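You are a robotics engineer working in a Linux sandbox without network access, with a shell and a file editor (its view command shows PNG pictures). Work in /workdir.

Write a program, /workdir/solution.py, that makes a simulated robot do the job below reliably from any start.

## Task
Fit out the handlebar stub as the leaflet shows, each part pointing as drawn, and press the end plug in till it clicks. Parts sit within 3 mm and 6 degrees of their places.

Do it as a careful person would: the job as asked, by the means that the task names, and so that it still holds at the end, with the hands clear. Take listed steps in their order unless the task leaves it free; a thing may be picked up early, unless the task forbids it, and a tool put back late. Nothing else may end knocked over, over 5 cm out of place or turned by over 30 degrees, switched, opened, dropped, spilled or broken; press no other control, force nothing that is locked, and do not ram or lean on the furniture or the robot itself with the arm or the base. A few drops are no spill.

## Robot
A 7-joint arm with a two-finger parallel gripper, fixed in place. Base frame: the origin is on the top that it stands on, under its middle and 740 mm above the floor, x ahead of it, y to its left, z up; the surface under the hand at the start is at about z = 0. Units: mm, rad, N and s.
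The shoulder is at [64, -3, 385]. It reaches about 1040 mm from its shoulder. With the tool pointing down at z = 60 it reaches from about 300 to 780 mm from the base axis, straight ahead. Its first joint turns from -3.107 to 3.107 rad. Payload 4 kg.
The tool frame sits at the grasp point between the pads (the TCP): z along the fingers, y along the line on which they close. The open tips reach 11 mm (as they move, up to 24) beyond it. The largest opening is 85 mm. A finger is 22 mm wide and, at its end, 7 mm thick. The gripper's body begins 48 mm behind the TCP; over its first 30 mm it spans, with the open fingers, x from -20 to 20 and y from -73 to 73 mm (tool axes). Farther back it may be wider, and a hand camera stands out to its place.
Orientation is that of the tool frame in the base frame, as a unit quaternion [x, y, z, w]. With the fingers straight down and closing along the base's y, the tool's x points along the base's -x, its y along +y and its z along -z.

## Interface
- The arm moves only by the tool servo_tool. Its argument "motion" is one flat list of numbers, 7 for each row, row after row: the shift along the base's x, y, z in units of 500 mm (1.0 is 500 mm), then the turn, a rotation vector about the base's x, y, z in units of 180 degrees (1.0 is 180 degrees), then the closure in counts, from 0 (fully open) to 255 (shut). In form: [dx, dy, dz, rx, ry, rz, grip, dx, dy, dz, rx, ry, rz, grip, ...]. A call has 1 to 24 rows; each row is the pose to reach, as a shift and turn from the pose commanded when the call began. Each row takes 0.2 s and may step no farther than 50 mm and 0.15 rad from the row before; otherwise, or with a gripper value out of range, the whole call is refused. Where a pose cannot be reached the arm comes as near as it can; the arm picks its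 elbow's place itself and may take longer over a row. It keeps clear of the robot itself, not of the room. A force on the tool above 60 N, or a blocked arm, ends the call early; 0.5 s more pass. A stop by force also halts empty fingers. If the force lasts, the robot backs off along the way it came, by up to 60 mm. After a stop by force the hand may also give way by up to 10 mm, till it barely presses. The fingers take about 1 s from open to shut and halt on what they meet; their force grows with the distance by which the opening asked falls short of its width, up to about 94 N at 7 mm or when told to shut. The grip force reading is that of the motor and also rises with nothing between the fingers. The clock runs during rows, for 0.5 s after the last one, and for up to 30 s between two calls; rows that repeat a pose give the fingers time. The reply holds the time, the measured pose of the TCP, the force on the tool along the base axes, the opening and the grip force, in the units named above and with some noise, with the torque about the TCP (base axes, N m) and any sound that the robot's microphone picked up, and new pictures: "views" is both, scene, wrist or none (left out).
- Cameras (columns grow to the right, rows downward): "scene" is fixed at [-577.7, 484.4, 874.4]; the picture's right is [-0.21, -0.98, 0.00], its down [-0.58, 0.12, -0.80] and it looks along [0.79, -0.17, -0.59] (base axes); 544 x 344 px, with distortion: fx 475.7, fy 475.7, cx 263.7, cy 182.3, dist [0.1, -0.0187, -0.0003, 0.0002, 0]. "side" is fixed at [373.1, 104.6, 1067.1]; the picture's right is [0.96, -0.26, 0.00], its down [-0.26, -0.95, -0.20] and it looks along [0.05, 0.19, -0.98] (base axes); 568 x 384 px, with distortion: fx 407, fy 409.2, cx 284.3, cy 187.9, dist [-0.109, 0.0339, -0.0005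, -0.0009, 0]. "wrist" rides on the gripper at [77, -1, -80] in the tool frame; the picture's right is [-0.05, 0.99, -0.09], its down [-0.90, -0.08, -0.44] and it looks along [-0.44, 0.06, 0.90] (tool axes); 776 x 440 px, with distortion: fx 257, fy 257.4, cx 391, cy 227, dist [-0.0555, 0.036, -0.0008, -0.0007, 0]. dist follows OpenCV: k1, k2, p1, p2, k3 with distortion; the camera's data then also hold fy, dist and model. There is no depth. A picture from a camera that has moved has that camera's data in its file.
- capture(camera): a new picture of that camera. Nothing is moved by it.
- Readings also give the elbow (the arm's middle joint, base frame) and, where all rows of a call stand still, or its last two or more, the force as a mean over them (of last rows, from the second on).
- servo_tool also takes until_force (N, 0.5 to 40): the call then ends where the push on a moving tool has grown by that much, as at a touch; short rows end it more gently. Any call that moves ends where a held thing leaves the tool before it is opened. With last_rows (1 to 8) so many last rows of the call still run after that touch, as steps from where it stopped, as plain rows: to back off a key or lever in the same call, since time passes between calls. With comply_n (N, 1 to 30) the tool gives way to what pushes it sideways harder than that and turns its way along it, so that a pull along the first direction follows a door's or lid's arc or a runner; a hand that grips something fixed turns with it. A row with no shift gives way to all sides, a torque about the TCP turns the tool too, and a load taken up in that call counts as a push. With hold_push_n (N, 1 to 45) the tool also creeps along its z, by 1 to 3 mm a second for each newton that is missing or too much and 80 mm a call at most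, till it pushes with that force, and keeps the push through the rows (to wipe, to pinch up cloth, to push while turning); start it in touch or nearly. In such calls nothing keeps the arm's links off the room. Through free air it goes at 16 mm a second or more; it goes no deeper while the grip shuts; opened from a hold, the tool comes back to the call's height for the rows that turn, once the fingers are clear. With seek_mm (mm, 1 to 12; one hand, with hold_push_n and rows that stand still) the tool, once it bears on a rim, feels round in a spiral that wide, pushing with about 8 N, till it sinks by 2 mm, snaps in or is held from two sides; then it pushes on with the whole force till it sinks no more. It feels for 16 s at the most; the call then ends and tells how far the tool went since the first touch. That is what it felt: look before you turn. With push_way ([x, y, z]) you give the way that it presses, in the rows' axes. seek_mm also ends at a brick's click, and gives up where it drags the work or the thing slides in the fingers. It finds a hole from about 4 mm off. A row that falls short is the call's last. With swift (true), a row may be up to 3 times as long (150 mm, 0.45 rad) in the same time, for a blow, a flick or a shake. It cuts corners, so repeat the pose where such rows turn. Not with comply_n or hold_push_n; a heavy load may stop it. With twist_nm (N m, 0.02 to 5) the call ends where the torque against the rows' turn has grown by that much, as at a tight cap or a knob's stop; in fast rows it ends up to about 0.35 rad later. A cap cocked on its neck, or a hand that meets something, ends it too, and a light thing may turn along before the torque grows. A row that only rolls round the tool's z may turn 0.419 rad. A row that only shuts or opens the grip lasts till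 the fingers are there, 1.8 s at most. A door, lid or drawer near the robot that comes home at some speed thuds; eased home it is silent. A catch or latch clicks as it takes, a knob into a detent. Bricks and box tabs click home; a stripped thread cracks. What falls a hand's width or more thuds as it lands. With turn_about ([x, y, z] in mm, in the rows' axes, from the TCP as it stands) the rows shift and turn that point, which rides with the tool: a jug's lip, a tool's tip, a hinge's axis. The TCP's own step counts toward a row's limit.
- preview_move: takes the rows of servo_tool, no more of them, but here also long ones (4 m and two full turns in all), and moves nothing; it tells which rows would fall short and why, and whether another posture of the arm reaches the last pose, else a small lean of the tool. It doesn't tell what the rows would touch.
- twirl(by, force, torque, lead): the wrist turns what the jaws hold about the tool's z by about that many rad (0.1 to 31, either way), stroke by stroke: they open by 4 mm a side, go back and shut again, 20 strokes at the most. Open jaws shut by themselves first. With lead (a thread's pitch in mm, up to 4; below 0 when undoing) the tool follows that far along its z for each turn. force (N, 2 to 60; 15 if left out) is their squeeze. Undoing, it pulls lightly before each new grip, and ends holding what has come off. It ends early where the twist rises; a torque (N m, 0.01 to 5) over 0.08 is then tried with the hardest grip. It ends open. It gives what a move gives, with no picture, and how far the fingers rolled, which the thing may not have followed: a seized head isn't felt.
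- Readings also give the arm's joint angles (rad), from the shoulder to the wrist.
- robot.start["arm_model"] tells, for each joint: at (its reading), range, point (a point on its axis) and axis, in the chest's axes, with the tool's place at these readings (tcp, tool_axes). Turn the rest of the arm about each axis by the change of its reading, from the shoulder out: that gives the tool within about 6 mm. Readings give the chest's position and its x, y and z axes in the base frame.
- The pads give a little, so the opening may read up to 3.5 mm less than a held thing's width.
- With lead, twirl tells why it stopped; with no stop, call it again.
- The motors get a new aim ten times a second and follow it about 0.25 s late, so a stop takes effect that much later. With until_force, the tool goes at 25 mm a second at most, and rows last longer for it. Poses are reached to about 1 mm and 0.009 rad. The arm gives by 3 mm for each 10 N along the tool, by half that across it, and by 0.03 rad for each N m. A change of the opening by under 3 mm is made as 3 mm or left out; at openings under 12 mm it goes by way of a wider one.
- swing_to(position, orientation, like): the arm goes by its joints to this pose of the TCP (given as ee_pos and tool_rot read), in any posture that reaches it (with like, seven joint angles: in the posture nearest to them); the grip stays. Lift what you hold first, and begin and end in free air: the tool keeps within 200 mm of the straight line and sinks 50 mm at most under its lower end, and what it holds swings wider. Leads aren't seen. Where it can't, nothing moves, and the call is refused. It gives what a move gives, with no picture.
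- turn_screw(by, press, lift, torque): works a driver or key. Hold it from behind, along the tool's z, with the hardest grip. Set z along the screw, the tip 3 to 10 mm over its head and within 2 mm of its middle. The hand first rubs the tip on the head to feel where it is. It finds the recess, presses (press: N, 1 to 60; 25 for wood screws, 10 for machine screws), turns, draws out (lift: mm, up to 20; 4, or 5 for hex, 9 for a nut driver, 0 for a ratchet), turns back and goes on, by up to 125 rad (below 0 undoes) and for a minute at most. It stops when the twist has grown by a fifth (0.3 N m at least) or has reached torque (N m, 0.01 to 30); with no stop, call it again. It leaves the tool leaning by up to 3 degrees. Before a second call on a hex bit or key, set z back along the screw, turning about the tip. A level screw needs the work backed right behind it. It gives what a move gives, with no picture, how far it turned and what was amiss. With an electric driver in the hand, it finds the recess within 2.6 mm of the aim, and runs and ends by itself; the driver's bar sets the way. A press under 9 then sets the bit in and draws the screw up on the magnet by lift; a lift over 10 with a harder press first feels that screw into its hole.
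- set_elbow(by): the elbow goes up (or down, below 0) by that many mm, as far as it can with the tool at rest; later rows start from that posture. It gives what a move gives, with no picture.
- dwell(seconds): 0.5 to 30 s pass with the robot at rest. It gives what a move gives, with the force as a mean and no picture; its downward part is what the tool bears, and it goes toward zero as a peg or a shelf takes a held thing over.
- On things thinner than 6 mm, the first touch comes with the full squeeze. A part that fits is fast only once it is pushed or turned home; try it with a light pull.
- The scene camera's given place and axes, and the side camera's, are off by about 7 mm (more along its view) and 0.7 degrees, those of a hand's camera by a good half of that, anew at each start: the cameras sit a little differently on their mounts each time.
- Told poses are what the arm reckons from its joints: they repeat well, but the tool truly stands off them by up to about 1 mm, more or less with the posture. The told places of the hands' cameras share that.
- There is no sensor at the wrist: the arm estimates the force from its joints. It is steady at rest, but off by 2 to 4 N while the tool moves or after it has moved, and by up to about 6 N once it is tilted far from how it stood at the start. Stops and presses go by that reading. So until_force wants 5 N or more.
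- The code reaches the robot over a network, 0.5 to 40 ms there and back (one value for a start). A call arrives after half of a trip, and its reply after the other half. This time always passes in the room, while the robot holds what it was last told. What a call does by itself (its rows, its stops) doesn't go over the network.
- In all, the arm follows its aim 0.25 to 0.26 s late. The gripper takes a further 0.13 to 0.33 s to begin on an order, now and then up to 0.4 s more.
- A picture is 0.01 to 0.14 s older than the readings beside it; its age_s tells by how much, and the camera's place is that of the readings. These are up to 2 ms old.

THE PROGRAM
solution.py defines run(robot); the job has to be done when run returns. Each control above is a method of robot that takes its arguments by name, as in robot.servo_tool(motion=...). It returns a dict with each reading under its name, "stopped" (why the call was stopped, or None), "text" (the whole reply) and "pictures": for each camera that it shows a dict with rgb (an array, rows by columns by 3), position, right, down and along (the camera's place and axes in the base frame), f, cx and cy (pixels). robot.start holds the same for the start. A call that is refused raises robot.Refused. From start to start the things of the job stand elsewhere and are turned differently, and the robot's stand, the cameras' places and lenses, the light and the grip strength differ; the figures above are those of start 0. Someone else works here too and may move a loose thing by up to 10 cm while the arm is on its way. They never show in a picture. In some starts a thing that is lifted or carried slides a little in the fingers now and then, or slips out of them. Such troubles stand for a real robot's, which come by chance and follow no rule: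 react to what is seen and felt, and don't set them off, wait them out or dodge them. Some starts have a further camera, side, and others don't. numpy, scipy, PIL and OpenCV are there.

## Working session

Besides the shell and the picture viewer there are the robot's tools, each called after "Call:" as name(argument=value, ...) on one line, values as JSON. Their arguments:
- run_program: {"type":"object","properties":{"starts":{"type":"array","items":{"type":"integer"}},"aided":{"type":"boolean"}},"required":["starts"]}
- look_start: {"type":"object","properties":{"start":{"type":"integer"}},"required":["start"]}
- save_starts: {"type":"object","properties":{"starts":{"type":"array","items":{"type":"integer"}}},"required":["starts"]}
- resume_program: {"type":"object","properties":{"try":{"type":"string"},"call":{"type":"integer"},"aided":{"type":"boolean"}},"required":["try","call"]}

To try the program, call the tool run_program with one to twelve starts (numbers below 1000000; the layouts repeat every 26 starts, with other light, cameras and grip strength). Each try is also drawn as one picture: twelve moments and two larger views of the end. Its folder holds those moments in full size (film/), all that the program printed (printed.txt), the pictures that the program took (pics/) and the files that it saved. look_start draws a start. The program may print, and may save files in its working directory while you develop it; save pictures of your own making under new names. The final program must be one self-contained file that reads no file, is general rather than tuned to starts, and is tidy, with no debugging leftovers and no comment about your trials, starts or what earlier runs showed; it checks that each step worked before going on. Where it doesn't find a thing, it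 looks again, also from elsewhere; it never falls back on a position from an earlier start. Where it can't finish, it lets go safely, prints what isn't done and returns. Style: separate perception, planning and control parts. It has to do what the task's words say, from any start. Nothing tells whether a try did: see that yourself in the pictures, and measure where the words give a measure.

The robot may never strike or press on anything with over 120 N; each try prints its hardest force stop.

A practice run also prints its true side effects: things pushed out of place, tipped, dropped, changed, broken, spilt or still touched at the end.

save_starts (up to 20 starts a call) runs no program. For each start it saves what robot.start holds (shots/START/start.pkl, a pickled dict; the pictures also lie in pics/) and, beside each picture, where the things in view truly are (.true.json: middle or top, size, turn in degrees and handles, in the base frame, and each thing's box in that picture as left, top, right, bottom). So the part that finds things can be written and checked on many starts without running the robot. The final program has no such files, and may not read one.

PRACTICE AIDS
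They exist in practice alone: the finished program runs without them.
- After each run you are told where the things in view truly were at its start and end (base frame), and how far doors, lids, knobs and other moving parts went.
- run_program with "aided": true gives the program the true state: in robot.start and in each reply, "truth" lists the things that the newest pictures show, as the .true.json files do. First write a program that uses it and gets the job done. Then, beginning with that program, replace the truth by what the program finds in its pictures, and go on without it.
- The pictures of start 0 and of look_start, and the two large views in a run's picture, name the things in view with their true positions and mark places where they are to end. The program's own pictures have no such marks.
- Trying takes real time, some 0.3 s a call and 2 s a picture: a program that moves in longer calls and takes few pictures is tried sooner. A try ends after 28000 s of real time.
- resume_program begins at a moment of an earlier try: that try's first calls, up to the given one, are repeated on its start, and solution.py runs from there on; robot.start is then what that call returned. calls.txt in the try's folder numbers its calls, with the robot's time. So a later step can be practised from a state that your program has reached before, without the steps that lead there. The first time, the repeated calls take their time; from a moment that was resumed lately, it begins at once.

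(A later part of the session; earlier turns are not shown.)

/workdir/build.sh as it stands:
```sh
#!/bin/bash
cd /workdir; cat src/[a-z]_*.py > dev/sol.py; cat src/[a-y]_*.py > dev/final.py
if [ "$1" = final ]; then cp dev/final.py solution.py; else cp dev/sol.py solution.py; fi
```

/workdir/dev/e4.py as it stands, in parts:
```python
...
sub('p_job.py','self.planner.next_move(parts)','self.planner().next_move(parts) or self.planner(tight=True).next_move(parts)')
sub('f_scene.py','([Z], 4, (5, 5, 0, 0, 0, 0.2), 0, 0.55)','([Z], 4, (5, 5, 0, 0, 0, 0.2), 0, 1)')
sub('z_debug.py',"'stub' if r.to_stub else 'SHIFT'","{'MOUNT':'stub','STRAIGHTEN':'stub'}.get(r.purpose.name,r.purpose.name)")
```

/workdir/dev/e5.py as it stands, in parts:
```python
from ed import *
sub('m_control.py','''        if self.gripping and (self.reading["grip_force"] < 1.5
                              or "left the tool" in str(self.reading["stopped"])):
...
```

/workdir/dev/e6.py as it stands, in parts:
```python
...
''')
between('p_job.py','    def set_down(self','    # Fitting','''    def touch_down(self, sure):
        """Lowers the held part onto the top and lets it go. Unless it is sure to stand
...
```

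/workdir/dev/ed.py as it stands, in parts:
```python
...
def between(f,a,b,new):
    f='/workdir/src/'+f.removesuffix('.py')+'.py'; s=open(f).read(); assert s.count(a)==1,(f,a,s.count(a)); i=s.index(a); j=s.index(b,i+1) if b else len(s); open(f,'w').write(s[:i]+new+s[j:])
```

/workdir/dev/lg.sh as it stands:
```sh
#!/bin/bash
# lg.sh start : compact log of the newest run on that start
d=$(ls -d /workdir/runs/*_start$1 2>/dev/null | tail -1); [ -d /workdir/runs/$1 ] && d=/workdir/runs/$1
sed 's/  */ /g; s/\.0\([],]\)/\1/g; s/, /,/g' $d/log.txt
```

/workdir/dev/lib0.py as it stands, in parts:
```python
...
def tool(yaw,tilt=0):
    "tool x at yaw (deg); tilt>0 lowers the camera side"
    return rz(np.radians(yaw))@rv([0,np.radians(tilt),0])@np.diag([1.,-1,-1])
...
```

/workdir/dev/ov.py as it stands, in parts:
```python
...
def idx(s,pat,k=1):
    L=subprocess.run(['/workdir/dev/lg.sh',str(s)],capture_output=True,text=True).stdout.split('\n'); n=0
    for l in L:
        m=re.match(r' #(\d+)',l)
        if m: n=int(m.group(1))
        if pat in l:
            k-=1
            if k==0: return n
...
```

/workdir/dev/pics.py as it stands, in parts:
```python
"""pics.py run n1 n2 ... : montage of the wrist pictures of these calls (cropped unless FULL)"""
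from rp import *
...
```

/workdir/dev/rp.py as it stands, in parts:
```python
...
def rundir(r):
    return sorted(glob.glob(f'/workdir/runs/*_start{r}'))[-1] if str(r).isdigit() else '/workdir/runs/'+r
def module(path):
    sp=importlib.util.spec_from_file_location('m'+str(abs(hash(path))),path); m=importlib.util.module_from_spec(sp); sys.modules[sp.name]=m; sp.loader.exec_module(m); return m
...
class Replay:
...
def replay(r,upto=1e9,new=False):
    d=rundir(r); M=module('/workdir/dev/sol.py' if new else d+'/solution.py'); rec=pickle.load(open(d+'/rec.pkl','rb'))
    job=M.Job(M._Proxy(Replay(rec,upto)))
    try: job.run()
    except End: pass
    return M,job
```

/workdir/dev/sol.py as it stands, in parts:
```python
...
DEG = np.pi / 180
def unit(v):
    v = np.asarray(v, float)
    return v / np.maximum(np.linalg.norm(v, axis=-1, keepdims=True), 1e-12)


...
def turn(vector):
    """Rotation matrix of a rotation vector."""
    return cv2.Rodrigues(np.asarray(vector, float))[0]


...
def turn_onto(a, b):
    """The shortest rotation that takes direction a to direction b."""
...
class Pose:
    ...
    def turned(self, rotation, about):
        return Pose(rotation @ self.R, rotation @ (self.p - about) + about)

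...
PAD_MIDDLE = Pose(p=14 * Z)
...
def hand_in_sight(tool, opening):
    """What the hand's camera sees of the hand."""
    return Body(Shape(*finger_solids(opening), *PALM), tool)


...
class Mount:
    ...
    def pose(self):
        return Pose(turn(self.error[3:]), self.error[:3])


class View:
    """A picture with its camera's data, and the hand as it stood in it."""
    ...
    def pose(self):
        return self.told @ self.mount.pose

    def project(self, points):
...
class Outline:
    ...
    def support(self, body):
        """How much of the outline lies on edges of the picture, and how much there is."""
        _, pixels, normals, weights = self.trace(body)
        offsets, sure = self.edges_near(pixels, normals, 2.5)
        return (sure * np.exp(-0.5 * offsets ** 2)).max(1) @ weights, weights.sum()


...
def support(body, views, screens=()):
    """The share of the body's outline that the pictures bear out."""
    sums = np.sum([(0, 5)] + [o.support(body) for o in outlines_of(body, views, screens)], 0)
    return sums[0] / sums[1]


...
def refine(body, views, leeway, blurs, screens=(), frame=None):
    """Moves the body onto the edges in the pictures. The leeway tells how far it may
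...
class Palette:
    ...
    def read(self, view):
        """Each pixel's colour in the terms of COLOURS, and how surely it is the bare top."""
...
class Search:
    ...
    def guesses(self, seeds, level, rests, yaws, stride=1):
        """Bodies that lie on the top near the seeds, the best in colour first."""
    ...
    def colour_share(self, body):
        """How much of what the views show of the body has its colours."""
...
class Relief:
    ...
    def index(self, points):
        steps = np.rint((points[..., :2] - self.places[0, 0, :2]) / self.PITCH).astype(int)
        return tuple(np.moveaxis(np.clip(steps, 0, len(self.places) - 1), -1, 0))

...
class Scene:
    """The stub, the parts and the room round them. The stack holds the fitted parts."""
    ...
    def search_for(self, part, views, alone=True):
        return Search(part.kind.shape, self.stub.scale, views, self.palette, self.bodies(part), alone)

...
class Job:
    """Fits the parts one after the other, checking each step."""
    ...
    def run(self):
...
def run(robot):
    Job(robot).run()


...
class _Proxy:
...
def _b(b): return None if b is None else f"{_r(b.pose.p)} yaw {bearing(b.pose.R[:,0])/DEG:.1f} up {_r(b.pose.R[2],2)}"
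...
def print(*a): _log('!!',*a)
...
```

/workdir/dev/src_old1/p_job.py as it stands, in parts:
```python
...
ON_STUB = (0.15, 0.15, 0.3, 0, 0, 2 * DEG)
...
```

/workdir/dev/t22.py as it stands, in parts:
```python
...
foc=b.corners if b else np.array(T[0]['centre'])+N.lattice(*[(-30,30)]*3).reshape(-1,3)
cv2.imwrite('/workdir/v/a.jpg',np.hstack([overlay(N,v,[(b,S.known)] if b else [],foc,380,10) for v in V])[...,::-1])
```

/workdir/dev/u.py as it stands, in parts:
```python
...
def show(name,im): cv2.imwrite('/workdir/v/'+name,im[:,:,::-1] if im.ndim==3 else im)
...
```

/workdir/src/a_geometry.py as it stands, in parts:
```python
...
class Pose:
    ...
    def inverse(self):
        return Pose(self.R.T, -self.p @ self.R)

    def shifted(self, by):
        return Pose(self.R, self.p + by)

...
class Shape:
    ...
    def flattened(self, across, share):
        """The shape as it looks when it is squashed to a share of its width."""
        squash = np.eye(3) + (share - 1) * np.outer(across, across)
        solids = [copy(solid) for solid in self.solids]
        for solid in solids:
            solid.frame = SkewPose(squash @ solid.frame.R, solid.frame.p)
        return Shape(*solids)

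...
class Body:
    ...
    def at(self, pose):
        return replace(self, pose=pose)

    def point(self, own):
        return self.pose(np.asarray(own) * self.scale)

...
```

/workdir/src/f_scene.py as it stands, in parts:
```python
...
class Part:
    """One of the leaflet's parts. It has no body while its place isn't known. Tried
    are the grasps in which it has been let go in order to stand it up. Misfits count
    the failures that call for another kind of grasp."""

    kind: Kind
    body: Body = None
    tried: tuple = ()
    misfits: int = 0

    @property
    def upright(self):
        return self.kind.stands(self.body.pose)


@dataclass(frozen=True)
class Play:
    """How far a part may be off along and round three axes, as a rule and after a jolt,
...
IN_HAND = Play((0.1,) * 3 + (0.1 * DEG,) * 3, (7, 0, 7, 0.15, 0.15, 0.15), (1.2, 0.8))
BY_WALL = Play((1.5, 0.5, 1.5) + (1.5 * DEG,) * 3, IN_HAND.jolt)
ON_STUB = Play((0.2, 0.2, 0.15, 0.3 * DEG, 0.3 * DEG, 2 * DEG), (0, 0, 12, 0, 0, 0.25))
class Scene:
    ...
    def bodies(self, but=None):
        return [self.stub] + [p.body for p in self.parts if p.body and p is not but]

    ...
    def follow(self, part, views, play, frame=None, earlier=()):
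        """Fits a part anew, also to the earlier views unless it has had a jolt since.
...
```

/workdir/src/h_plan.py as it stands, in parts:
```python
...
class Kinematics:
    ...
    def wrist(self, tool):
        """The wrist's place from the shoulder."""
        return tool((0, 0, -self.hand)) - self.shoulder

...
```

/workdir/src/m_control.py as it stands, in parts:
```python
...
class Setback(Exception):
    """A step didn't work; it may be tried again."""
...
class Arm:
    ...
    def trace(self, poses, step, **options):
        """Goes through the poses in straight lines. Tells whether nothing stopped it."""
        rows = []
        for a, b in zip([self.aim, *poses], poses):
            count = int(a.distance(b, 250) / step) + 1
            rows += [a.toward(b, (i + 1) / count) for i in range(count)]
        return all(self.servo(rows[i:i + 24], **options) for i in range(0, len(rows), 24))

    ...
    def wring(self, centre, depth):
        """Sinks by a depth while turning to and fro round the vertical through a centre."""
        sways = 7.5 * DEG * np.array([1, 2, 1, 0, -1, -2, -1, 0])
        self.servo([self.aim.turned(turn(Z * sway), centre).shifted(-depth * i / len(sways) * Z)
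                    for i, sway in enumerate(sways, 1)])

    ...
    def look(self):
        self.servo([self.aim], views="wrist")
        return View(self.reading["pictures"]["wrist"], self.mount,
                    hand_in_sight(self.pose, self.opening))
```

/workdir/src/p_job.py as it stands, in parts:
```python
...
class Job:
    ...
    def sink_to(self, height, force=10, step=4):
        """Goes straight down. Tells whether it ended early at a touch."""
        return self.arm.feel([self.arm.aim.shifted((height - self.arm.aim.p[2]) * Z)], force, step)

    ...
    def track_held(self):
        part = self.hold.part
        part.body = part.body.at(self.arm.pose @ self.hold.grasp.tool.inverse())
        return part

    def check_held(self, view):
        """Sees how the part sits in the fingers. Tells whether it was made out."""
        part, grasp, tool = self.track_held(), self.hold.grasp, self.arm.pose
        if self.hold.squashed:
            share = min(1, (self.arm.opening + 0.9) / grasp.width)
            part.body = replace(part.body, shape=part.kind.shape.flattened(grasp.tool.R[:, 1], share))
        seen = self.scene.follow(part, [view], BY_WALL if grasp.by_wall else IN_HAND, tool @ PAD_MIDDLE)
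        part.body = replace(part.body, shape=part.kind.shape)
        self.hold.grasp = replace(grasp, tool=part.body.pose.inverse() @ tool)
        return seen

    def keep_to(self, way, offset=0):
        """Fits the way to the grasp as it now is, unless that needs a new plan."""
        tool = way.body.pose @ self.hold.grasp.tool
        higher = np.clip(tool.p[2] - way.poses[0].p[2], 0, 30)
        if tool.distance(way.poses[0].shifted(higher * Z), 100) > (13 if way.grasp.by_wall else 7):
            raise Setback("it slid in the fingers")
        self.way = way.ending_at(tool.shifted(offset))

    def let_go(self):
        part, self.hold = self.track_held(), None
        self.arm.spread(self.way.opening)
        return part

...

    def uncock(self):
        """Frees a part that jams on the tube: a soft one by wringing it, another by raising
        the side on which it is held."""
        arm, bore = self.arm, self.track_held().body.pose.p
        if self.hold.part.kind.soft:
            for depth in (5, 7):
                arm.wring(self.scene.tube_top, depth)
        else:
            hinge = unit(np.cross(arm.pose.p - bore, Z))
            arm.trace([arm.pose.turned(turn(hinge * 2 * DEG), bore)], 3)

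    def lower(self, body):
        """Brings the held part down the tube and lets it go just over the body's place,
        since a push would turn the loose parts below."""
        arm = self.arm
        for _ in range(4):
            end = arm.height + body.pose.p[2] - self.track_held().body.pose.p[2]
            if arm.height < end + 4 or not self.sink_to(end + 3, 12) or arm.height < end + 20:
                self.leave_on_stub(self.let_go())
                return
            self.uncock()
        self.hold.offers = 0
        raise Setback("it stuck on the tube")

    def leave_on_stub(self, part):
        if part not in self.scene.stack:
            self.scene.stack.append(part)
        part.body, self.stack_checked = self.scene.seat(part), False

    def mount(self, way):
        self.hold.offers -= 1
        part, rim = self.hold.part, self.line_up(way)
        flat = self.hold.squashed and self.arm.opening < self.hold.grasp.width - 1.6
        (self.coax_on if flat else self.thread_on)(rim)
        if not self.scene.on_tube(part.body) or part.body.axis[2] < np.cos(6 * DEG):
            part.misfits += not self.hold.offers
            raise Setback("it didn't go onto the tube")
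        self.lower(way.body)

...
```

```bash
cd /workdir; python - <<'E'
import glob,re
for d in sorted(glob.glob('runs/04[4-9]*')+glob.glob('runs/05*')):
    L=open(d+'/log.txt').read().split('\n'); w=0
    for i,l in enumerate(L):
        m=re.search(r' w (\S+) (\S+)',l)
        if m: w=float(m[1])
        m=re.search(r'follow hand rubber grip +d \[(.*?)\] rot \[(.*?)\] sup (\S+)>(\S+) .*err \[(.*?)\]',l)
        if m and w>15 and 'tube' in L[i+1] and float(m[4])-float(m[3])>0.14: print(d[5:],w,m[1],'|',m[2],'|',m[3],m[4],'err',m[5])
E
```

```text
046_start10 26.5 -1.6, -0.3, 2.2 | 0.1, 1.0, 0.0 | 0.57 0.76 err -2.2, 0.6, -2.5
046_start10 26.5 0.2, -0.1, 4.6 | 0.0, 0.7, 0.0 | 0.51 0.74 err -1.2, -0.2, -2.2
046_start10 26.8 -1.8, -0.8, 2.6 | 0.4, 1.1, 0.0 | 0.54 0.74 err -2.8, 0.3, -3.8
046_start24 27.7 -2.8, -0.2, 3.2 | 0.1, 0.4, -0.0 | 0.49 0.70 err -3.6, 0.8, -2.9
046_start8 28.0 -1.9, -0.2, 2.9 | -0.2, 1.2, -0.0 | 0.49 0.73 err -3.2, 0.3, -3.2
046_start8 28.0 -1.8, -0.1, 2.6 | -0.2, 1.4, 0.0 | 0.41 0.71 err -3.9, 0.2, -4.1
046_start8 28.0 -1.8, -0.6, 2.9 | 0.1, 1.2, 0.0 | 0.49 0.74 err -3.5, 0.4, -4.3
046_start9 24.1 -2.3, 0.0, 2.8 | 0.0, 0.8, -0.0 | 0.53 0.71 err -3.8, -0.3, -3.8
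046_start9 22.0 -0.8, 0.1, 0.1 | -0.1, 0.5, -0.0 | 0.53 0.72 err -1.0, 0.5, -0.4
047_start11 25.6 -0.0, 0.2, 4.4 | -0.0, 0.7, 0.0 | 0.46 0.71 err -0.6, 1.2, -0.3
047_start35 24.8 -0.4, 0.2, 5.0 | -0.1, 1.1, 0.0 | 0.47 0.76 err -1.5, -0.0, -1.7
048_start10 23.5 -0.2, 0.2, -1.6 | -0.1, 1.9, 0.1 | 0.53 0.75 err -3.9, -0.2, -1.4
048_start10 23.5 -1.2, -0.0, -11.1 | -0.0, 1.5, 0.0 | 0.35 0.83 err -2.2, 0.5, -0.5
048_start10 26.8 -1.3, -0.1, -8.6 | -0.4, 1.2, -0.0 | 0.29 0.70 err -2.2, 0.1, -3.1
049_start19 24.4 -0.0, -0.7, -10.6 | 0.5, 1.5, 0.0 | 0.24 0.66 err -2.7, 0.0, -0.7
049_start24 29.2 0.5, -0.0, 15.5 | 0.0, 1.0, -0.0 | 0.33 0.72 err -1.8, 0.7, -0.6
049_start24 29.2 -0.9, 0.1, -10.5 | -0.0, -0.7, -0.0 | 0.33 0.71 err -2.8, 0.5, -2.4
049_start26 26.1 -2.4, 0.3, 3.8 | -0.2, 1.1, -0.0 | 0.52 0.71 err -3.4, -0.5, -5.1
049_start26 25.7 -0.8, -0.3, -9.4 | 0.2, -2.3, 0.0 | 0.31 0.76 err -2.2, -0.7, -3.4
049_start9 24.4 -0.7, 0.4, -11.2 | -0.3, 0.9, 0.0 | 0.24 0.73 err -2.0, 0.1, -2.0
049_start9 25.2 -1.1, 0.5, -9.6 | -0.5, 0.1, -0.0 | 0.22 0.73 err -1.5, -0.1, -1.1
049_start9 24.4 -0.8, -0.4, 5.2 | 0.3, 0.9, -0.0 | 0.46 0.74 err -2.2, 0.1, -1.6
049_start9 24.4 -1.1, 0.4, -10.9 | -0.3, -0.7, 0.0 | 0.25 0.77 err -2.7, -0.2, -2.3
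049_start9 26.4 0.4, 0.1, 9.8 | -0.1, 0.3, 0.0 | 0.31 0.77 err -0.5, 0.2, 0.4
049_start9 26.4 -1.0, -0.1, 4.5 | 0.1, 0.6, -0.0 | 0.50 0.79 err -1.8, 0.1, -2.2
049_start9 25.2 0.2, -0.4, 8.3 | 0.3, 0.5, 0.0 | 0.31 0.75 err -0.9, 0.1, -0.6
049_start9 25.2 -1.1, -0.0, 4.4 | 0.0, 0.5, 0.0 | 0.54 0.76 err -2.2, 0.0, -2.6
049_start9 25.6 -0.4, 0.3, -9.4 | -0.1, -1.9, -0.0 | 0.30 0.67 err -2.5, 0.0, -1.9
051_start26 26.1 -2.2, 0.1, 3.5 | -0.1, 1.0, -0.0 | 0.57 0.76 err -3.2, -0.7, -4.3
051_start26 26.9 -1.8, 0.5, 2.5 | -0.3, 1.2, -0.0 | 0.59 0.76 err -3.9, -0.5, -4.3
051_start26 24.6 -2.1, 0.4, 2.7 | -0.2, 1.3, -0.0 | 0.52 0.74 err -3.5, -0.4, -3.8
051_start26 24.2 2.1, -0.8, -9.9 | 0.6, 1.1, -0.0 | 0.32 0.73 err -2.9, -0.8, -2.4
051_start26 27.7 0.1, -0.1, 13.0 | 0.0, 0.6, 0.0 | 0.34 0.79 err -0.8, -0.0, -1.0
051_start26 27.3 -0.8, -0.1, 4.3 | 0.0, 0.3, 0.0 | 0.53 0.81 err -2.1, 0.1, -2.6
```

```bash
cd /workdir; grep -n "def flattened" -A14 src/a_geometry.py; cat dev/pics.py | head -20; cat > dev/t42.py <<'E'
from rp import *
from dataclasses import replace
M,job=replay(26,250)
arm=job.arm; part=job.hold.part
g=job.hold.source.grasp
view=M.View(arm.reading["pictures"]["wrist"], arm.mount, M.hand_in_sight(arm.pose, arm.opening))
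pickle.dump(0,open('/tmp/x','wb'))
b0=part.body.at(arm.pose@g.tool.inverse()); others=job.scene.bodies(part)
print(g.width,arm.opening,[t for t in arm.reading['truth'] if 'grip' in t['name']][0]['centre'],b0.middle)
for share in (1,0.96,0.93,0.9,0.87,0.84):
    print(share,[round(M.support(replace(b0,shape=part.kind.shape.flattened(g.tool.R[:,1],share),pose=b0.pose.shifted(dz*M.Z)),[view],others),2) for dz in (1,0,-1,-2)])
im=arm.reading["pictures"]["wrist"]['rgb'].copy()
k=5; c=view.project(b0.point(90*M.Z)).astype(int); x0,y0=c[0]-80,c[1]-70
im=cv2.resize(im[y0:y0+140,x0:x0+160],None,fx=k,fy=k,interpolation=cv2.INTER_CUBIC); im=(255*(im/255.)**0.5).astype(np.uint8)
a=np.linspace(0,6.28,60)
for r in (15.5,11.45):
  for p in view.project(b0.point(np.c_[r*np.cos(a),r*np.sin(a),95.6+0*a])): cv2.circle(im,tuple(((p-(x0,y0)+.5)*k).astype(int)),1,(255,0,0),-1)
cv2.imwrite('/workdir/v/a.jpg',im[...,::-1])
E
cd dev; python t42.py
```

```text
316:    def flattened(self, across, share):
317-        """The shape as it looks when it is squashed to a share of its width."""
318-        squash = np.eye(3) + (share - 1) * np.outer(across, across)
319-        solids = [copy(solid) for solid in self.solids]
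320-        for solid in solids:
321-            solid.frame = SkewPose(squash @ solid.frame.R, solid.frame.p)
322-        return Shape(*solids)
323-
324-    def distance(self, points):
325-        return np.minimum.reduce([s.distance(points) for s in self.solids])
326-
327-    def hides(self, points, eye, swell):
328-        return np.any([s.hides(points, eye, swell) for s in self.solids], 0)
329-
330-    def edges(self, eye, pitch):
"""pics.py run n1 n2 ... : montage of the wrist pictures of these calls (cropped unless FULL)"""
from rp import *
import os
rec=[r for r in pickle.load(open(rundir(sys.argv[1])+'/rec.pkl','rb')) if not isinstance(r[2],str)]
ims=[]
for n in map(int,sys.argv[2:]):
    while 'wrist' not in rec[n][2]['pictures']: n-=1
    im=full(rec[n][2])['pictures']['wrist']['rgb']; im=(255*(im/255.)**float(os.environ.get('G',0.6))).astype(np.uint8)
    im=cv2.resize(im,(582,330)) if os.environ.get('FULL') else cv2.resize(im[130:390,270:530],(440,440),interpolation=cv2.INTER_CUBIC)
    cv2.putText(im,str(n),(4,16),0,0.6,(255,255,0),2); ims.append(im)
show('a.jpg',mont(ims,3 if os.environ.get('FULL') else min(4,len(ims))))
29.353130651047735 26.1 [371.0, 320.0, 262.0] [370.96441654 319.88172955 261.36875067]
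1 [np.float64(0.28), np.float64(0.29), np.float64(0.24), np.float64(0.21)]
0.96 [np.float64(0.37), np.float64(0.39), np.float64(0.32), np.float64(0.26)]
0.93 [np.float64(0.49), np.float64(0.51), np.float64(0.43), np.float64(0.34)]
0.9 [np.float64(0.59), np.float64(0.63), np.float64(0.53), np.float64(0.42)]
0.87 [np.float64(0.67), np.float64(0.7), np.float64(0.58), np.float64(0.49)]
0.84 [np.float64(0.62), np.float64(0.64), np.float64(0.52), np.float64(0.44)]
```

View /workdir/v/a.jpg

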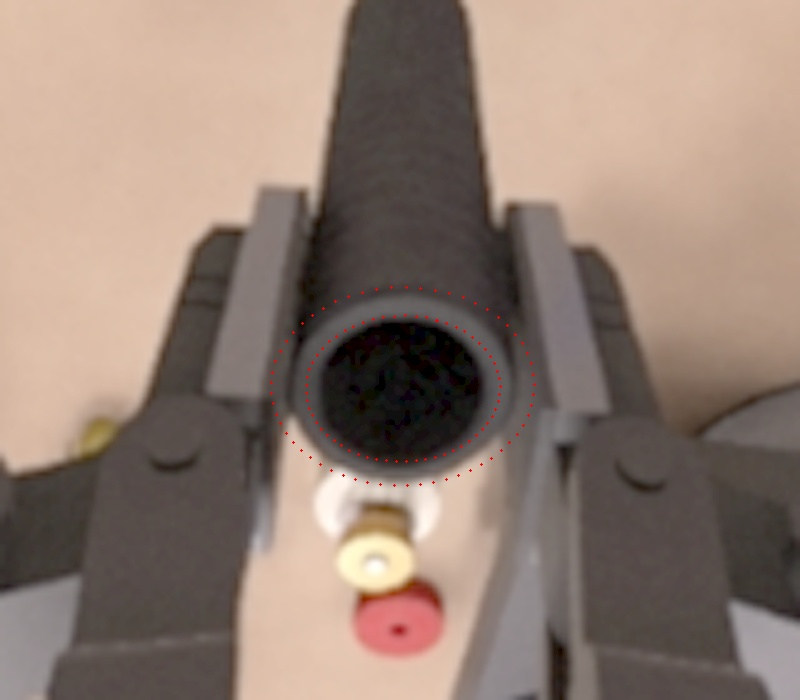

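```bash
cd /workdir; python - <<'E'
import sys; sys.path.insert(0,'/workdir/dev'); from ed import *
between('p_job.py','    def check_held(self, view):','    def keep_to(','''    def check_held(self, view):
        """Sees how the part sits in the fingers. Tells whether it was made out."""
        part, grasp, tool = self.track_held(), self.hold.grasp, self.arm.pose
        play = BY_WALL if grasp.by_wall else IN_HAND
        if self.hold.squashed:
            shape = part.kind.shape.flattened(grasp.tool.R[:, 1], min(1, self.arm.held_width / grasp.width))
            part.body, play = replace(part.body, shape=shape), SQUASHED
        seen = self.scene.follow(part, [view], play, tool @ PAD_MIDDLE)
        part.body = replace(part.body, shape=part.kind.shape)
        self.hold.grasp = replace(grasp, tool=part.body.pose.inverse() @ tool)
        return seen

''')
sub('m_control.py','''    @property
    def load(self):''','''    @property
    def held_width(self):
        """The opening with what the pads give under a light squeeze."""
        return self.opening - 0.8 + self.reading["grip_force"] / 10

    @property
    def load(self):''')
sub('f_scene.py','''BY_WALL = ''','''SQUASHED = replace(IN_HAND, jolt=(0, 0, 7, 0.05, 0.15, 0))
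BY_WALL = ''')
between('p_job.py','    def uncock(self):','    def leave_on_stub(','''    def uncock(self):
        """Frees a part that jams on the tube: a soft one by setting it upright and wringing
        it, another by raising the side on which it is held."""
        arm, part, top = self.arm, self.hold.part, self.scene.tube_top
        self.check_held(arm.look())
        if part.kind.soft:
            arm.trace([arm.pose.turned(turn_onto(part.body.axis, unit(part.body.axis + 2 * Z)), top)], 3)
            for depth in (5, 7):
                arm.wring(top, depth)
        else:
            hinge = unit(np.cross(arm.pose.p - part.body.pose.p, Z))
            arm.trace([arm.pose.turned(turn(hinge * 2 * DEG), part.body.pose.p)], 3)

    def lower(self):
        """Brings the held part down the tube and lets it go just over the way's end,
        since a push would turn the loose parts below."""
        arm, way = self.arm, self.way
        for _ in range(4):
            end = max(way.poses[0].p[2], arm.height + way.body.pose.p[2] - self.track_held().body.pose.p[2])
            if arm.height < end + 4 or not self.sink_to(end + 3, 12) or arm.height < end + 20:
                self.leave_on_stub(self.let_go())
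                return
            self.uncock()
        self.hold.offers = 0
        raise Setback("it stuck on the tube")

''')
s=open('src/p_job.py').read().replace('self.lower(way.body)','self.lower()'); open('src/p_job.py','w').write(s)
E
./build.sh; python -c "import solution"; grep -n "def straighten" -A16 src/p_job.py
```

```text
339:    def straighten(self, way):
340-        """Turns the held part round the tube to where the way leads. A soft one that only
341-        hung on the tube's end is put on anew."""
342-        self.check_held(self.arm.look())
343-        start, grasp = self.hold.part.body.pose, self.hold.grasp
344-        end = Pose(way.body.pose.R, np.append(way.body.pose.p[:2], start.p[2] + 1))
345-        self.arm.feel([start.toward(end, share) @ grasp.tool for share in np.linspace(0.2, 1, 5)], 12)
346-        self.way = way
347-        if self.hold.part.kind.soft and start.p[2] > self.scene.tube_top[2] - 10:
348-            self.hold.offers = MOST_OFFERS
349-            self.mount(way)
350-        else:
351-            self.lower()
352-
353-    def carry_out(self, move):
354-        if move.purpose is Purpose.STRAIGHTEN:
355-            self.corrected.append(move.part)
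```

```bash
cd /workdir; python - <<'E'
import sys; sys.path.insert(0,'/workdir/dev'); from ed import *
sub('p_job.py','def check_held(self, view):','def check_held(self, view, on_stub=False):')
sub('p_job.py','''        seen = self.scene.follow(part, [view], play, tool @ PAD_MIDDLE)
''','''        seen = (self.scene.follow(part, [view], ON_STUB) if on_stub
                else self.scene.follow(part, [view], play, tool @ PAD_MIDDLE))
''')
sub('p_job.py','''        self.check_held(self.arm.look())
        start, grasp''','''        self.check_held(self.arm.look(), on_stub=True)
        start, grasp''')
E
./build.sh; python -c "import solution"
```

```text
(no output)
```

Call:
run_program(starts=[23,29,30,31], aided=true)

```text
start 23: the program ran to its end; ended at 1428 s after 585 calls; force stops 0; side effects: none; picture: runs/052_start23/film.png
truly, at the start (base frame, mm): gear shifter middle [636.0, 398.0, 5.0], turned -4.0 degrees; brake lever middle [514.0, 174.0, 51.0], turned -85.0 degrees; brass bell middle [463.0, 462.0, 18.0], turned -55.0 degrees; lock ring middle [382.0, 396.0, 3.0], turned -177.0 degrees; rubber grip middle [298.0, 393.0, 46.0], turned 113.0 degrees; lock ring middle [313.0, 188.0, 3.0], turned 150.0 degrees; blue bar end middle [599.0, 248.0, 10.0], turned -102.0 degrees; end plug middle [488.0, 294.0, 10.0], turned 139.0 degrees; brass thumb nut middle [141.0, 263.0, 103.0], turned 2.0 degrees; clamping flange middle [141.0, 263.0, 90.0], turned 2.0 degrees; felt wheel middle [141.0, 263.0, 78.0], turned 2.0 degrees; worn wheel middle [141.0, 263.0, 61.0], turned 2.0 degrees; arbor shaft middle [141.0, 263.0, 58.0], turned 2.0 degrees
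truly, at the end (base frame, mm): gear shifter middle [402.0, 283.0, 28.0], turned 2.0 degrees; brake lever middle [451.0, 284.0, 88.0], turned 2.0 degrees; brass bell middle [430.0, 271.0, 71.0], turned 2.0 degrees; lock ring middle [430.0, 284.0, 175.0], turned -164.0 degrees; rubber grip middle [430.0, 284.0, 122.0], turned 68.0 degrees; lock ring middle [430.0, 284.0, 68.0], turned 120.0 degrees; blue bar end middle [476.0, 284.0, 192.0], turned 1.0 degrees; end plug middle [430.0, 284.0, 203.0], turned 99.0 degrees; brass thumb nut middle [141.0, 263.0, 103.0], turned 2.0 degrees; clamping flange middle [141.0, 263.0, 90.0], turned 2.0 degrees; felt wheel middle [141.0, 263.0, 78.0], turned 2.0 degrees; worn wheel middle [141.0, 263.0, 61.0], turned 2.0 degrees; handlebar leaflet middle [549.0, 597.0, 121.0], turned 2.0 degrees

start 29: the program ran to its end; ended at 5761 s after 2346 calls; force stops 0; side effects: none; picture: runs/052_start29/film.png
truly, at the start (base frame, mm): gear shifter middle [772.0, 362.0, 2.0], turned -46.0 degrees; brake lever middle [410.0, 378.0, 51.0], turned -71.0 degrees; brass bell middle [584.0, 287.0, 16.0], turned 109.0 degrees; lock ring middle [408.0, 149.0, 0.0], turned -72.0 degrees; rubber grip middle [323.0, 273.0, 46.0], turned -124.0 degrees; lock ring middle [545.0, 207.0, 0.0], turned 40.0 degrees; blue bar end middle [623.0, 56.0, 7.0], turned 157.0 degrees; end plug middle [467.0, 348.0, 7.0], turned 11.0 degrees; felt wheel middle [164.0, 243.0, 81.0], turned 2.0 degrees; worn wheel middle [164.0, 243.0, 62.0], turned 2.0 degrees
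truly, at the end (base frame, mm): gear shifter middle [423.0, 263.0, 26.0], turned 3.0 degrees; brake lever middle [476.0, 265.0, 90.0], turned 3.0 degrees; brass bell middle [454.0, 250.0, 72.0], turned 2.0 degrees; lock ring middle [453.0, 264.0, 69.0], turned 60.0 degrees; rubber grip middle [453.0, 264.0, 126.0], turned 51.0 degrees; lock ring middle [453.0, 264.0, 183.0], turned 71.0 degrees; blue bar end middle [502.0, 266.0, 200.0], turned 3.0 degrees; end plug middle [457.0, 263.0, 223.0], turned -174.0 degrees; arbor leaflet middle [32.0, 557.0, 125.0], turned 2.0 degrees; felt wheel middle [164.0, 243.0, 81.0], turned 2.0 degrees; worn wheel middle [164.0, 243.0, 62.0], turned 2.0 degrees; new wheel middle [58.0, 245.0, 4.0], turned -43.0 degrees; handlebar leaflet middle [570.0, 555.0, 125.0], turned 4.0 degrees; scrap tray middle [-21.0, 342.0, 7.0], turned 35.0 degrees

start 30: the program ran to its end; ended at 1680 s after 653 calls; force stops 0; side effects: none; picture: runs/052_start30/film.png
truly, at the start (base frame, mm): gear shifter middle [551.0, 324.0, 5.0], turned -109.0 degrees; brake lever middle [385.0, 304.0, 51.0], turned 75.0 degrees; brass bell middle [603.0, 76.0, 18.0], turned -151.0 degrees; lock ring middle [300.0, 197.0, 3.0], turned -68.0 degrees; rubber grip middle [667.0, 415.0, 46.0], turned -143.0 degrees; lock ring middle [670.0, 258.0, 3.0], turned 176.0 degrees; blue bar end middle [478.0, 155.0, 10.0], turned -24.0 degrees; end plug middle [326.0, 260.0, 10.0], turned -102.0 degrees
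truly, at the end (base frame, mm): gear shifter middle [430.0, 276.0, 27.0], turned 4.0 degrees; brake lever middle [481.0, 279.0, 87.0], turned 3.0 degrees; brass bell middle [603.0, 76.0, 18.0], turned -151.0 degrees; lock ring middle [300.0, 197.0, 3.0], turned -68.0 degrees; rubber grip middle [667.0, 415.0, 46.0], turned -143.0 degrees; lock ring middle [670.0, 258.0, 3.0], turned 176.0 degrees; blue bar end middle [478.0, 155.0, 10.0], turned -24.0 degrees; end plug middle [326.0, 260.0, 10.0], turned -102.0 degrees

start 31: the program ran to its end; ended at 861 s after 351 calls; force stops 0; side effects: none; picture: runs/052_start31/film.png
truly, at the start (base frame, mm): gear shifter middle [704.0, 291.0, 2.0], turned 104.0 degrees; brake lever middle [350.0, 326.0, 49.0], turned -14.0 degrees; brass bell middle [618.0, 208.0, 15.0], turned 166.0 degrees; lock ring middle [486.0, 313.0, 0.0], turned -165.0 degrees; rubber grip middle [175.0, 218.0, 44.0], turned -99.0 degrees; lock ring middle [566.0, 267.0, 0.0], turned 56.0 degrees; blue bar end middle [326.0, 68.0, 7.0], turned 14.0 degrees; end plug middle [509.0, 363.0, 7.0], turned -23.0 degrees; brass thumb nut middle [55.0, 263.0, 100.0], turned -2.0 degrees; clamping flange middle [55.0, 263.0, 88.0], turned -2.0 degrees; felt wheel middle [55.0, 263.0, 75.0], turned -2.0 degrees; worn wheel middle [55.0, 263.0, 58.0], turned -2.0 degrees; arbor shaft middle [55.0, 263.0, 55.0], turned -2.0 degrees; handlebar leaflet middle [488.0, 564.0, 133.0], turned -2.0 degrees
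truly, at the end (base frame, mm): gear shifter middle [316.0, 263.0, 25.0], turned -3.0 degrees; brake lever middle [367.0, 260.0, 86.0], turned -3.0 degrees; brass bell middle [345.0, 248.0, 69.0], turned -2.0 degrees; lock ring middle [346.0, 261.0, 175.0], turned -77.0 degrees; rubber grip middle [346.0, 261.0, 121.0], turned 31.0 degrees; lock ring middle [345.0, 261.0, 66.0], turned -81.0 degrees; blue bar end middle [392.0, 259.0, 192.0], turned -3.0 degrees; end plug middle [346.0, 261.0, 204.0], turned -55.0 degrees; brass thumb nut middle [55.0, 263.0, 100.0], turned -2.0 degrees; clamping flange middle [55.0, 263.0, 88.0], turned -2.0 degrees; felt wheel middle [55.0, 263.0, 75.0], turned -2.0 degrees; handlebar leaflet middle [488.0, 564.0, 133.0], turned -2.0 degrees; worn wheel middle [55.0, 263.0, 58.0], turned -2.0 degrees
```

```bash
cd /workdir; python dev/sm.py 052_; dev/lg.sh 30 | grep 'bell\|!!' | head -8| cut -c1-200
```

```text
052_start23 shifter:25, plug DRAG 5, !things aren't where, lever:-10, bell DRAG tip, bell>0, !slipped out, bell>tip, bell:45, ring:45, grip:tip, seek, !didn't go, !slipped out, ring:0, thud, !slipped out, ring:10, thud, !slipped out, ring:0, end:0, plug:0, snap, !All parts are, MB 532 cpu 161 | shifter -0.0/0.4(0.4)/0.61 lever 0.1/-0.5(-0.5)/0.59 bell 0.1/-0.1(-0.1)/0.56 ring 0.2/-0.0/0.65 grip 0.0/0.0/0.77 end 1.0/-0.9(0.1)/0.69 plug 0.5/0.0/0.77
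052_start29 shifter DRAG 35, shifter:15, lever:0, bell DRAG 0, bell:30, !slipped out, bell>tip, !things aren't where, bell>tip, !things aren't where, bell DRAG tip, !the fingers didn't, bell>tip, !things aren't where, bell>tip, bell:30, ring:45, !slid in, seek, !isn't in, ring:45, grip:tip, ring:0, STRAIGHTEN, bell:45, end:0, thud, !slipped out, STRAIGHTEN, bell:45, end:0, !slipped out, STRAIGHTEN, bell:45, end>tip, end:0, !slipped out, end:0, !slid in, plug:0, !didn't go, !isn't in, !slid in, thud, !slipped out, plug>tip, !slid in, plug>tip, thud, !slipped out, STRAIGHTEN, bell:30, plug>tip, plug>tip, plug:0, !didn't go, !didn't go, !slid in, none, none | shifter 0.1/1.2(0.2)/0.57 lever 0.2/-0.3(-1.4)/0.54 bell 0.0/0.5(0.4)/0.53 ring 0.8/0.0/0.44 grip 0.0/-0.0/0.71 end 1.6/0.9(-0.2)/0.67 plug 0.0/0.0/0.17LOST
052_start30 none, shifter:20, STRAIGHTEN, shifter:45, lever:-5, !slipped out, none, lever>tip, thud, !slipped out, none, lever>tip, none, lever>tip, none, lever:-10, none, none, none, none, none, none, none, !wasn't found., none, none, none, none, none, none, none, !wasn't found., none, none, none, none, none, none, none, !wasn't found., !too many tries, !the bell isn't, MB 590 cpu 237 | shifter 0.0/-0.2(-0.2)/0.52 lever -0.0/-0.8(0.1)/0.54
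052_start31 shifter:25, lever:-20, bell:45, ring:45, grip:tip, ring:0, end:5, plug:0, snap, !All parts are, MB 485 cpu 93 | shifter 0.0/-0.6(0.1)/0.57 lever 0.1/-0.4(0.3)/0.55 bell 0.0/0.8(0.4)/0.56 ring 0.1/-0.0/0.57 grip 0.0/0.0/0.69 end 0.6/-0.6(0.1)/0.69 plug 1.2/0.0/0.70
 locate bell None None 5.4s 
!! Step 2,brake lever: it slipped out of the fingers.
 locate bell None None 2.3s 
!! Step 2,brake lever: it slipped out of the fingers.
 locate bell None None 2.9s 
 locate bell None None 2.7s 
 locate bell None None 2.8s 
 locate bell None None 5.3s 
```

```bash
cd /workdir/dev; sed -n '1,/^class Search/p' ../src/d_find.py; cat > t43.py <<'E'
from rp import *
import sys
r,name,x,y=sys.argv[1],sys.argv[2],float(sys.argv[3]),float(sys.argv[4])
d=rundir(r); M=module('/workdir/dev/sol.py'); rec=pickle.load(open(d+'/rec.pkl','rb'))
orig=M.Scene.locate
def f(self,part,views):
    b=orig(self,part,views)
    if name in part.kind.name:
        s=self.search_for(part,views); al=self.relief.top&~self.clutter
        seeds=s.seeds(self.relief.places+8*M.Z,al,6); print('seeds',seeds.round(),al[self.relief.index(np.array([x,y,0]))])
        for g in s.guesses([(x,y,0)],self.level,[np.eye(3)],M.ALL_YAWS,3)[:4]:
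            bb=M.refine(g,views,(5,5,0,0,0,.2),(4,2.5,1.5,1),s.known); print(M._b(g),M._b(bb),s.colour_share(bb),M.support(bb,views,s.known))
        ims=[]
        for v,e,o in zip(views,s.evidence,s.open):
            c=v.project(np.array([x,y,15.])).astype(int)
            cut=lambda a:cv2.resize(cv2.getRectSubPix(a,(60,60),tuple(map(float,c))),(150,150),interpolation=cv2.INTER_NEAREST)
            g=lambda a:np.repeat(np.uint8(np.clip(128+127*a,0,255))[...,None],3,2)
            ims.append(np.vstack([cut(v.rgb)]+[cut(g(a)) for a in [*e.values(),o]]))
        show('a.jpg',np.hstack(ims)); raise End
    return b
M.Scene.locate=f
vi=M.View.__init__
def init(s,p,*a,**k): vi(s,p,*a,**k); s.rgb=np.ascontiguousarray(p['rgb'])
M.View.__init__=init
job=M.Job(M._Proxy(Replay(rec,330)))
try: job.run()
except End: pass
E
python t43.py 30 bell 603 76
```

```text
# =============================================================================
# Perception: finding things by their colours
# =============================================================================

def spot_stub_feet(views):
    """Places where a teal plate stands out from a warmer top, the likeliest first."""
    pitch = 6.0
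    span = np.arange(-840, 841, pitch)
    places = lattice(span, span, [3.0])[:, :, 0]
    offsets = lattice(*[np.arange(-15, 16) * pitch] * 2)
    radius = np.linalg.norm(offsets, axis=2)
    sector = np.floor(np.arctan2(offsets[..., 1], offsets[..., 0]) / (np.pi / 3)) % 6
    masks = [radius < 38] + [(radius > 64) & (radius < 90) & (sector == k) for k in range(6)]
    total, count = 0, 0.3
    for view in views:
        pixels = view.project(places)
        red, green, blue = np.moveaxis(np.log(sample(view.tone, pixels) + 8), 2, 0)
        teal = np.clip(green - red - 2 * np.maximum(blue - green - 0.2, 0), -0.3, 0.4)
        means = [cv2.filter2D(teal, -1, (m / m.sum()).astype(np.float32)) for m in masks]
        seen = view.contains(pixels, 8)
        total += seen * np.tanh(np.maximum(means[0] - np.sort(means[1:], 0)[-2], 0) / 0.2)
        count += seen
    score = total / count * (np.abs(np.linalg.norm(places, axis=2) - 540) < 280)
    peaks = (score == ndimage.maximum_filter(score, 25)) & (score > 0.12)
    return places[peaks][np.argsort(-score[peaks])]


def tints(tone):
    logs = np.log(tone + 8)
    return np.stack([logs[..., 0] - logs[..., 1], logs[..., 2] - logs[..., 1], logs.max(-1)], -1)


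class Palette:
    """How the hand's camera sees the top and white paper, and so all other colours."""

    def __init__(self, views, stub_foot):
        around = stub_foot + np.vstack([circle_samples(r, 0, 5)[:, :3] for r in (75, 100, 125)])
        self.top = np.median(np.vstack([tints(sample(v.tone, v.project(around[v.shows(around)])))
                                        for v in views]), 0)
        others = np.vstack([tints(v.tone[::4, ::4]).reshape(-1, 3) for v in views])
        others = others[(np.linalg.norm((others - self.top)[:, :2], axis=1) > 0.1)
                        & (others[:, 2] < np.log(250))]
        self.white = np.median(others[others[:, 2] > np.percentile(others[:, 2], 75)], 0)

    @lru_cache(12)
    def read(self, view):
        """Each pixel's colour in the terms of COLOURS, and how surely it is the bare top."""
        colour = tints(view.tone)
        unlike = cv2.GaussianBlur(colour - self.top, (0, 0), 0.8)[..., :2] / np.float32((0.07, 0.1))
        bare = 1 / (1 + (unlike ** 2).sum(2) ** 3)
        weight = bare * (colour[..., 2] > self.top[2] - 0.9)
        light, amount = (cv2.blur(cv2.blur(layer, (61, 61)), (61, 61))
                         for layer in (weight * colour[..., 2], weight))
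        colour[..., :2] -= self.white[:2]
        colour[..., 2] = np.maximum(colour[..., 2] - (light + 0.01 * self.top[2]) / (amount + 0.01), -1.5)
        return colour, bare / (1 + ((colour[..., 2] + 0.13) / 0.45) ** 8)

    def bulk(self, view, width):
        """The pixels of things that are wider than this in every way."""
        radius = width / 2 * view.focus[0] / max(view.pose.p[2], 100)
        covered = np.uint8(cv2.blur(self.read(view)[1], (9, 9)) < 0.7)
        depth = cv2.distanceTransform(covered, cv2.DIST_L2, 5)
        return cv2.distanceTransform(np.uint8(depth < radius), cv2.DIST_L2, 5) < radius + 2

    @lru_cache(40)
    def evidence(self, view, name):
        """Per pixel: 1 where it has the named colour, -1 where it is the bare top."""
        colour, bare = self.read(view)
        usual, spread = np.float32(COLOURS[name])
        likeness = np.minimum(2 * np.exp(-0.5 * (((colour - usual) / spread) ** 2).sum(2)), 1)
        return (1 - bare) * (1.3 * likeness - 0.3) - bare * (0.3 if name == "steel" else 1)


class Search:
seeds [[602.  74.   7.]
 [134. 554.   7.]
 [110. 356.   7.]] True
[606.6, 67.9, -1.1] yaw -150.0 up [0.0, 0.0, 1.0] [608.4, 65.3, -1.1] yaw -151.9 up [-0.0, 0.0, 1.0] 0.08784451612645136 0.5671575551773592
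```

View /workdir/v/a.jpg

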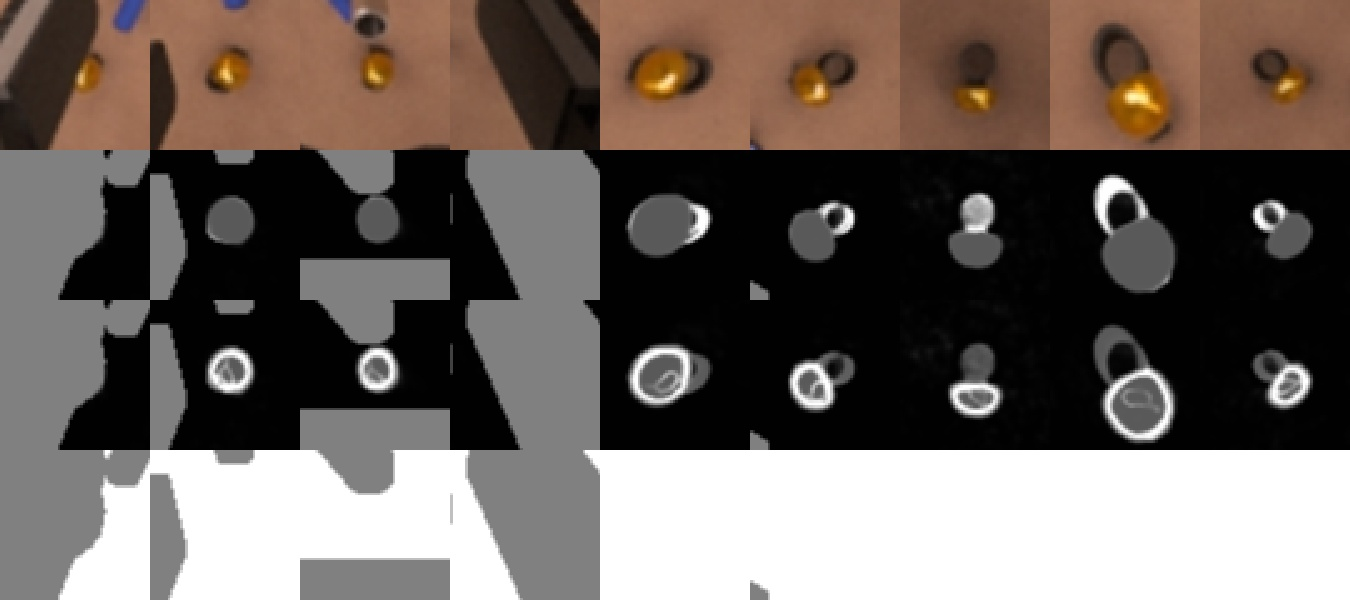

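Call:
save_starts(starts=[100,101,102,103,104,105,106,107,108,109,110,111,112,113,114,115,116,117,118,119])

```text
shots/100: start.pkl, pics/000_scene.true.json, pics/000_wrist.true.json, pics/000_side.true.json
shots/101: start.pkl, pics/000_scene.true.json, pics/000_wrist.true.json, pics/000_side.true.json
shots/102: start.pkl, pics/000_scene.true.json, pics/000_wrist.true.json, pics/000_side.true.json
shots/103: start.pkl, pics/000_scene.true.json, pics/000_wrist.true.json, pics/000_side.true.json
shots/104: start.pkl, pics/000_scene.true.json, pics/000_wrist.true.json, pics/000_side.true.json
shots/105: start.pkl, pics/000_scene.true.json, pics/000_wrist.true.json, pics/000_side.true.json
shots/106: start.pkl, pics/000_scene.true.json, pics/000_wrist.true.json, pics/000_side.true.json
shots/107: start.pkl, pics/000_scene.true.json, pics/000_wrist.true.json, pics/000_side.true.json
shots/108: start.pkl, pics/000_scene.true.json, pics/000_wrist.true.json, pics/000_side.true.json
shots/109: start.pkl, pics/000_scene.true.json, pics/000_wrist.true.json, pics/000_side.true.json
shots/110: start.pkl, pics/000_scene.true.json, pics/000_wrist.true.json, pics/000_side.true.json
shots/111: start.pkl, pics/000_scene.true.json, pics/000_wrist.true.json, pics/000_side.true.json
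shots/112: start.pkl, pics/000_scene.true.json, pics/000_wrist.true.json, pics/000_side.true.json
shots/113: start.pkl, pics/000_scene.true.json, pics/000_wrist.true.json, pics/000_side.true.json
shots/114: start.pkl, pics/000_scene.true.json, pics/000_wrist.true.json, pics/000_side.true.json
shots/115: start.pkl, pics/000_scene.true.json, pics/000_wrist.true.json, pics/000_side.true.json
shots/116: start.pkl, pics/000_scene.true.json, pics/000_wrist.true.json, pics/000_side.true.json
shots/117: start.pkl, pics/000_scene.true.json, pics/000_wrist.true.json, pics/000_side.true.json
shots/118: start.pkl, pics/000_scene.true.json, pics/000_wrist.true.json, pics/000_side.true.json
shots/119: start.pkl, pics/000_scene.true.json, pics/000_wrist.true.json, pics/000_side.true.json
```

```bash
cd /workdir; ls shots | tr '\n' ' '; ls shots/100 shots/100/*/ ; cat dev/shots.py | head -30; python -c "
import json,glob
print(json.load(open(glob.glob('/workdir/shots/100/**/*wrist.true.json',recursive=True)[0])))" | cut -c1-900; sed -n '/^class View/,/def mask/p' src/c_vision.py | head -60
```

```text
0 1 10 100 101 102 103 104 105 106 107 108 109 11 110 111 112 113 114 115 116 117 118 119 12 13 14 15 16 17 18 19 2 20 21 22 23 24 25 26 27 28 29 3 30 31 32 33 34 35 36 37 38 39 4 5 6 7 8 9 shots/100:
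pics
start.pkl

shots/100/pics/:
000_scene.json
000_scene.png
000_scene.true.json
000_side.json
000_side.png
000_side.true.json
000_wrist.json
000_wrist.png
000_wrist.true.json
"""replays tries and stores their sharpen shots in dev/sh/"""
from rp import *
import os; os.makedirs('/workdir/dev/sh',exist_ok=True)
for r in sys.argv[1:]:
    M,job=replay(r); K={k.shape:k.name for k in M.LEAFLET_ORDER}; K[M.STUB]='stub'
    B=lambda b:(K[b.shape],b.pose.R,b.pose.p,b.scale)
    pickle.dump((job.arm.mount.error,[(i,B(b0),B(b),[B(k) for k in kn]) for i,v,b0,b,kn in M._SHOTS]),open('/workdir/dev/sh/'+os.path.basename(rundir(r))+'.pkl','wb'))
{'time_s': 0.0, 'things': [{'name': 'gear shifter', 'centre': [648.0, 197.0, -3.0], 'size': [84.0, 31.0, 13.0], 'yaw': -42.0, 'tilt': 0, 'foot_top_z': [-9.0, 4.0], 'box': [464, 209, 494, 235]}, {'name': 'brake lever', 'centre': [636.0, -39.0, 40.0], 'size': [84.0, 30.0, 100.0], 'yaw': 163.0, 'tilt': 0, 'foot_top_z': [-9.0, 90.0], 'box': [378, 199, 394, 227]}, {'name': 'brass bell', 'centre': [644.0, 278.0, 9.0], 'size': [34.0, 53.0, 37.0], 'yaw': 163.0, 'tilt': 0, 'foot_top_z': [-9.0, 28.0], 'box': [500, 216, 527, 234]}, {'name': 'lock ring', 'centre': [341.0, 155.0, -5.0], 'size': [31.0, 31.0, 10.0], 'yaw': 111.0, 'tilt': 0, 'foot_top_z': [-9.0, 0.0], 'box': [485, 65, 504, 86]}, {'name': 'rubber grip', 'centre': [432.0, 309.0, 36.0], 'size': [30.0, 30.0, 91.0], 'yaw': 26.0, 'tilt': 0, 'foot_top_z': [-9.0, 81.0], 'box': [548, 120, 606, 140]}, {'name': 'lock ring', 'centre': [648.0, 123.0
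class View:
    """A picture with its camera's data, and the hand as it stood in it."""

    def __init__(self, picture, mount, hand=None):
        self.rgb = np.ascontiguousarray(picture["rgb"], np.uint8)
        axes = np.transpose([picture["right"], picture["down"], picture["along"]])
        self.told = Pose(Rotation.from_matrix(axes).as_matrix(), picture["position"])
        self.focus = np.array([picture["f"], picture.get("fy", picture["f"])])
        self.centre = np.array([picture["cx"], picture["cy"]])
        self.lens = np.array(picture.get("dist", np.zeros(5)), float)
        self.mount, self.hand = mount, hand

    @property
    def pose(self):
        return self.told @ self.mount.pose

    def project(self, points):
        q = self.pose.local(points)
        depth = np.maximum(q[..., 2], 1.0)
        x, y = q[..., 0] / depth, q[..., 1] / depth
        k1, k2, p1, p2, k3 = self.lens
        r = np.minimum(x * x + y * y, 8.0)
        gain = np.maximum(1 + r * (k1 + r * (k2 + r * k3)), 0.7)
        skew = np.where(r < 8.0, 2 * (p1 * y + p2 * x), 0)
        bent = np.stack([x * (gain + skew) + p2 * r, y * (gain + skew) + p1 * r], -1)
        return bent * self.focus + self.centre

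    def contains(self, pixels, margin=2):
        rows, columns = self.rgb.shape[:2]
        return ((pixels[..., 0] > margin) & (pixels[..., 0] < columns - 1 - margin)
                & (pixels[..., 1] > margin) & (pixels[..., 1] < rows - 1 - margin))

    def shows(self, points, screens=()):
        """Which points lie in the picture, hidden by neither the hand nor a screen."""
        seen = self.contains(self.project(points), 4)
        for screen in [self.hand, *screens]:
            seen[seen] = ~screen.hides(points[seen], self.pose.p)
        return seen

    def mask(self, bodies):
```

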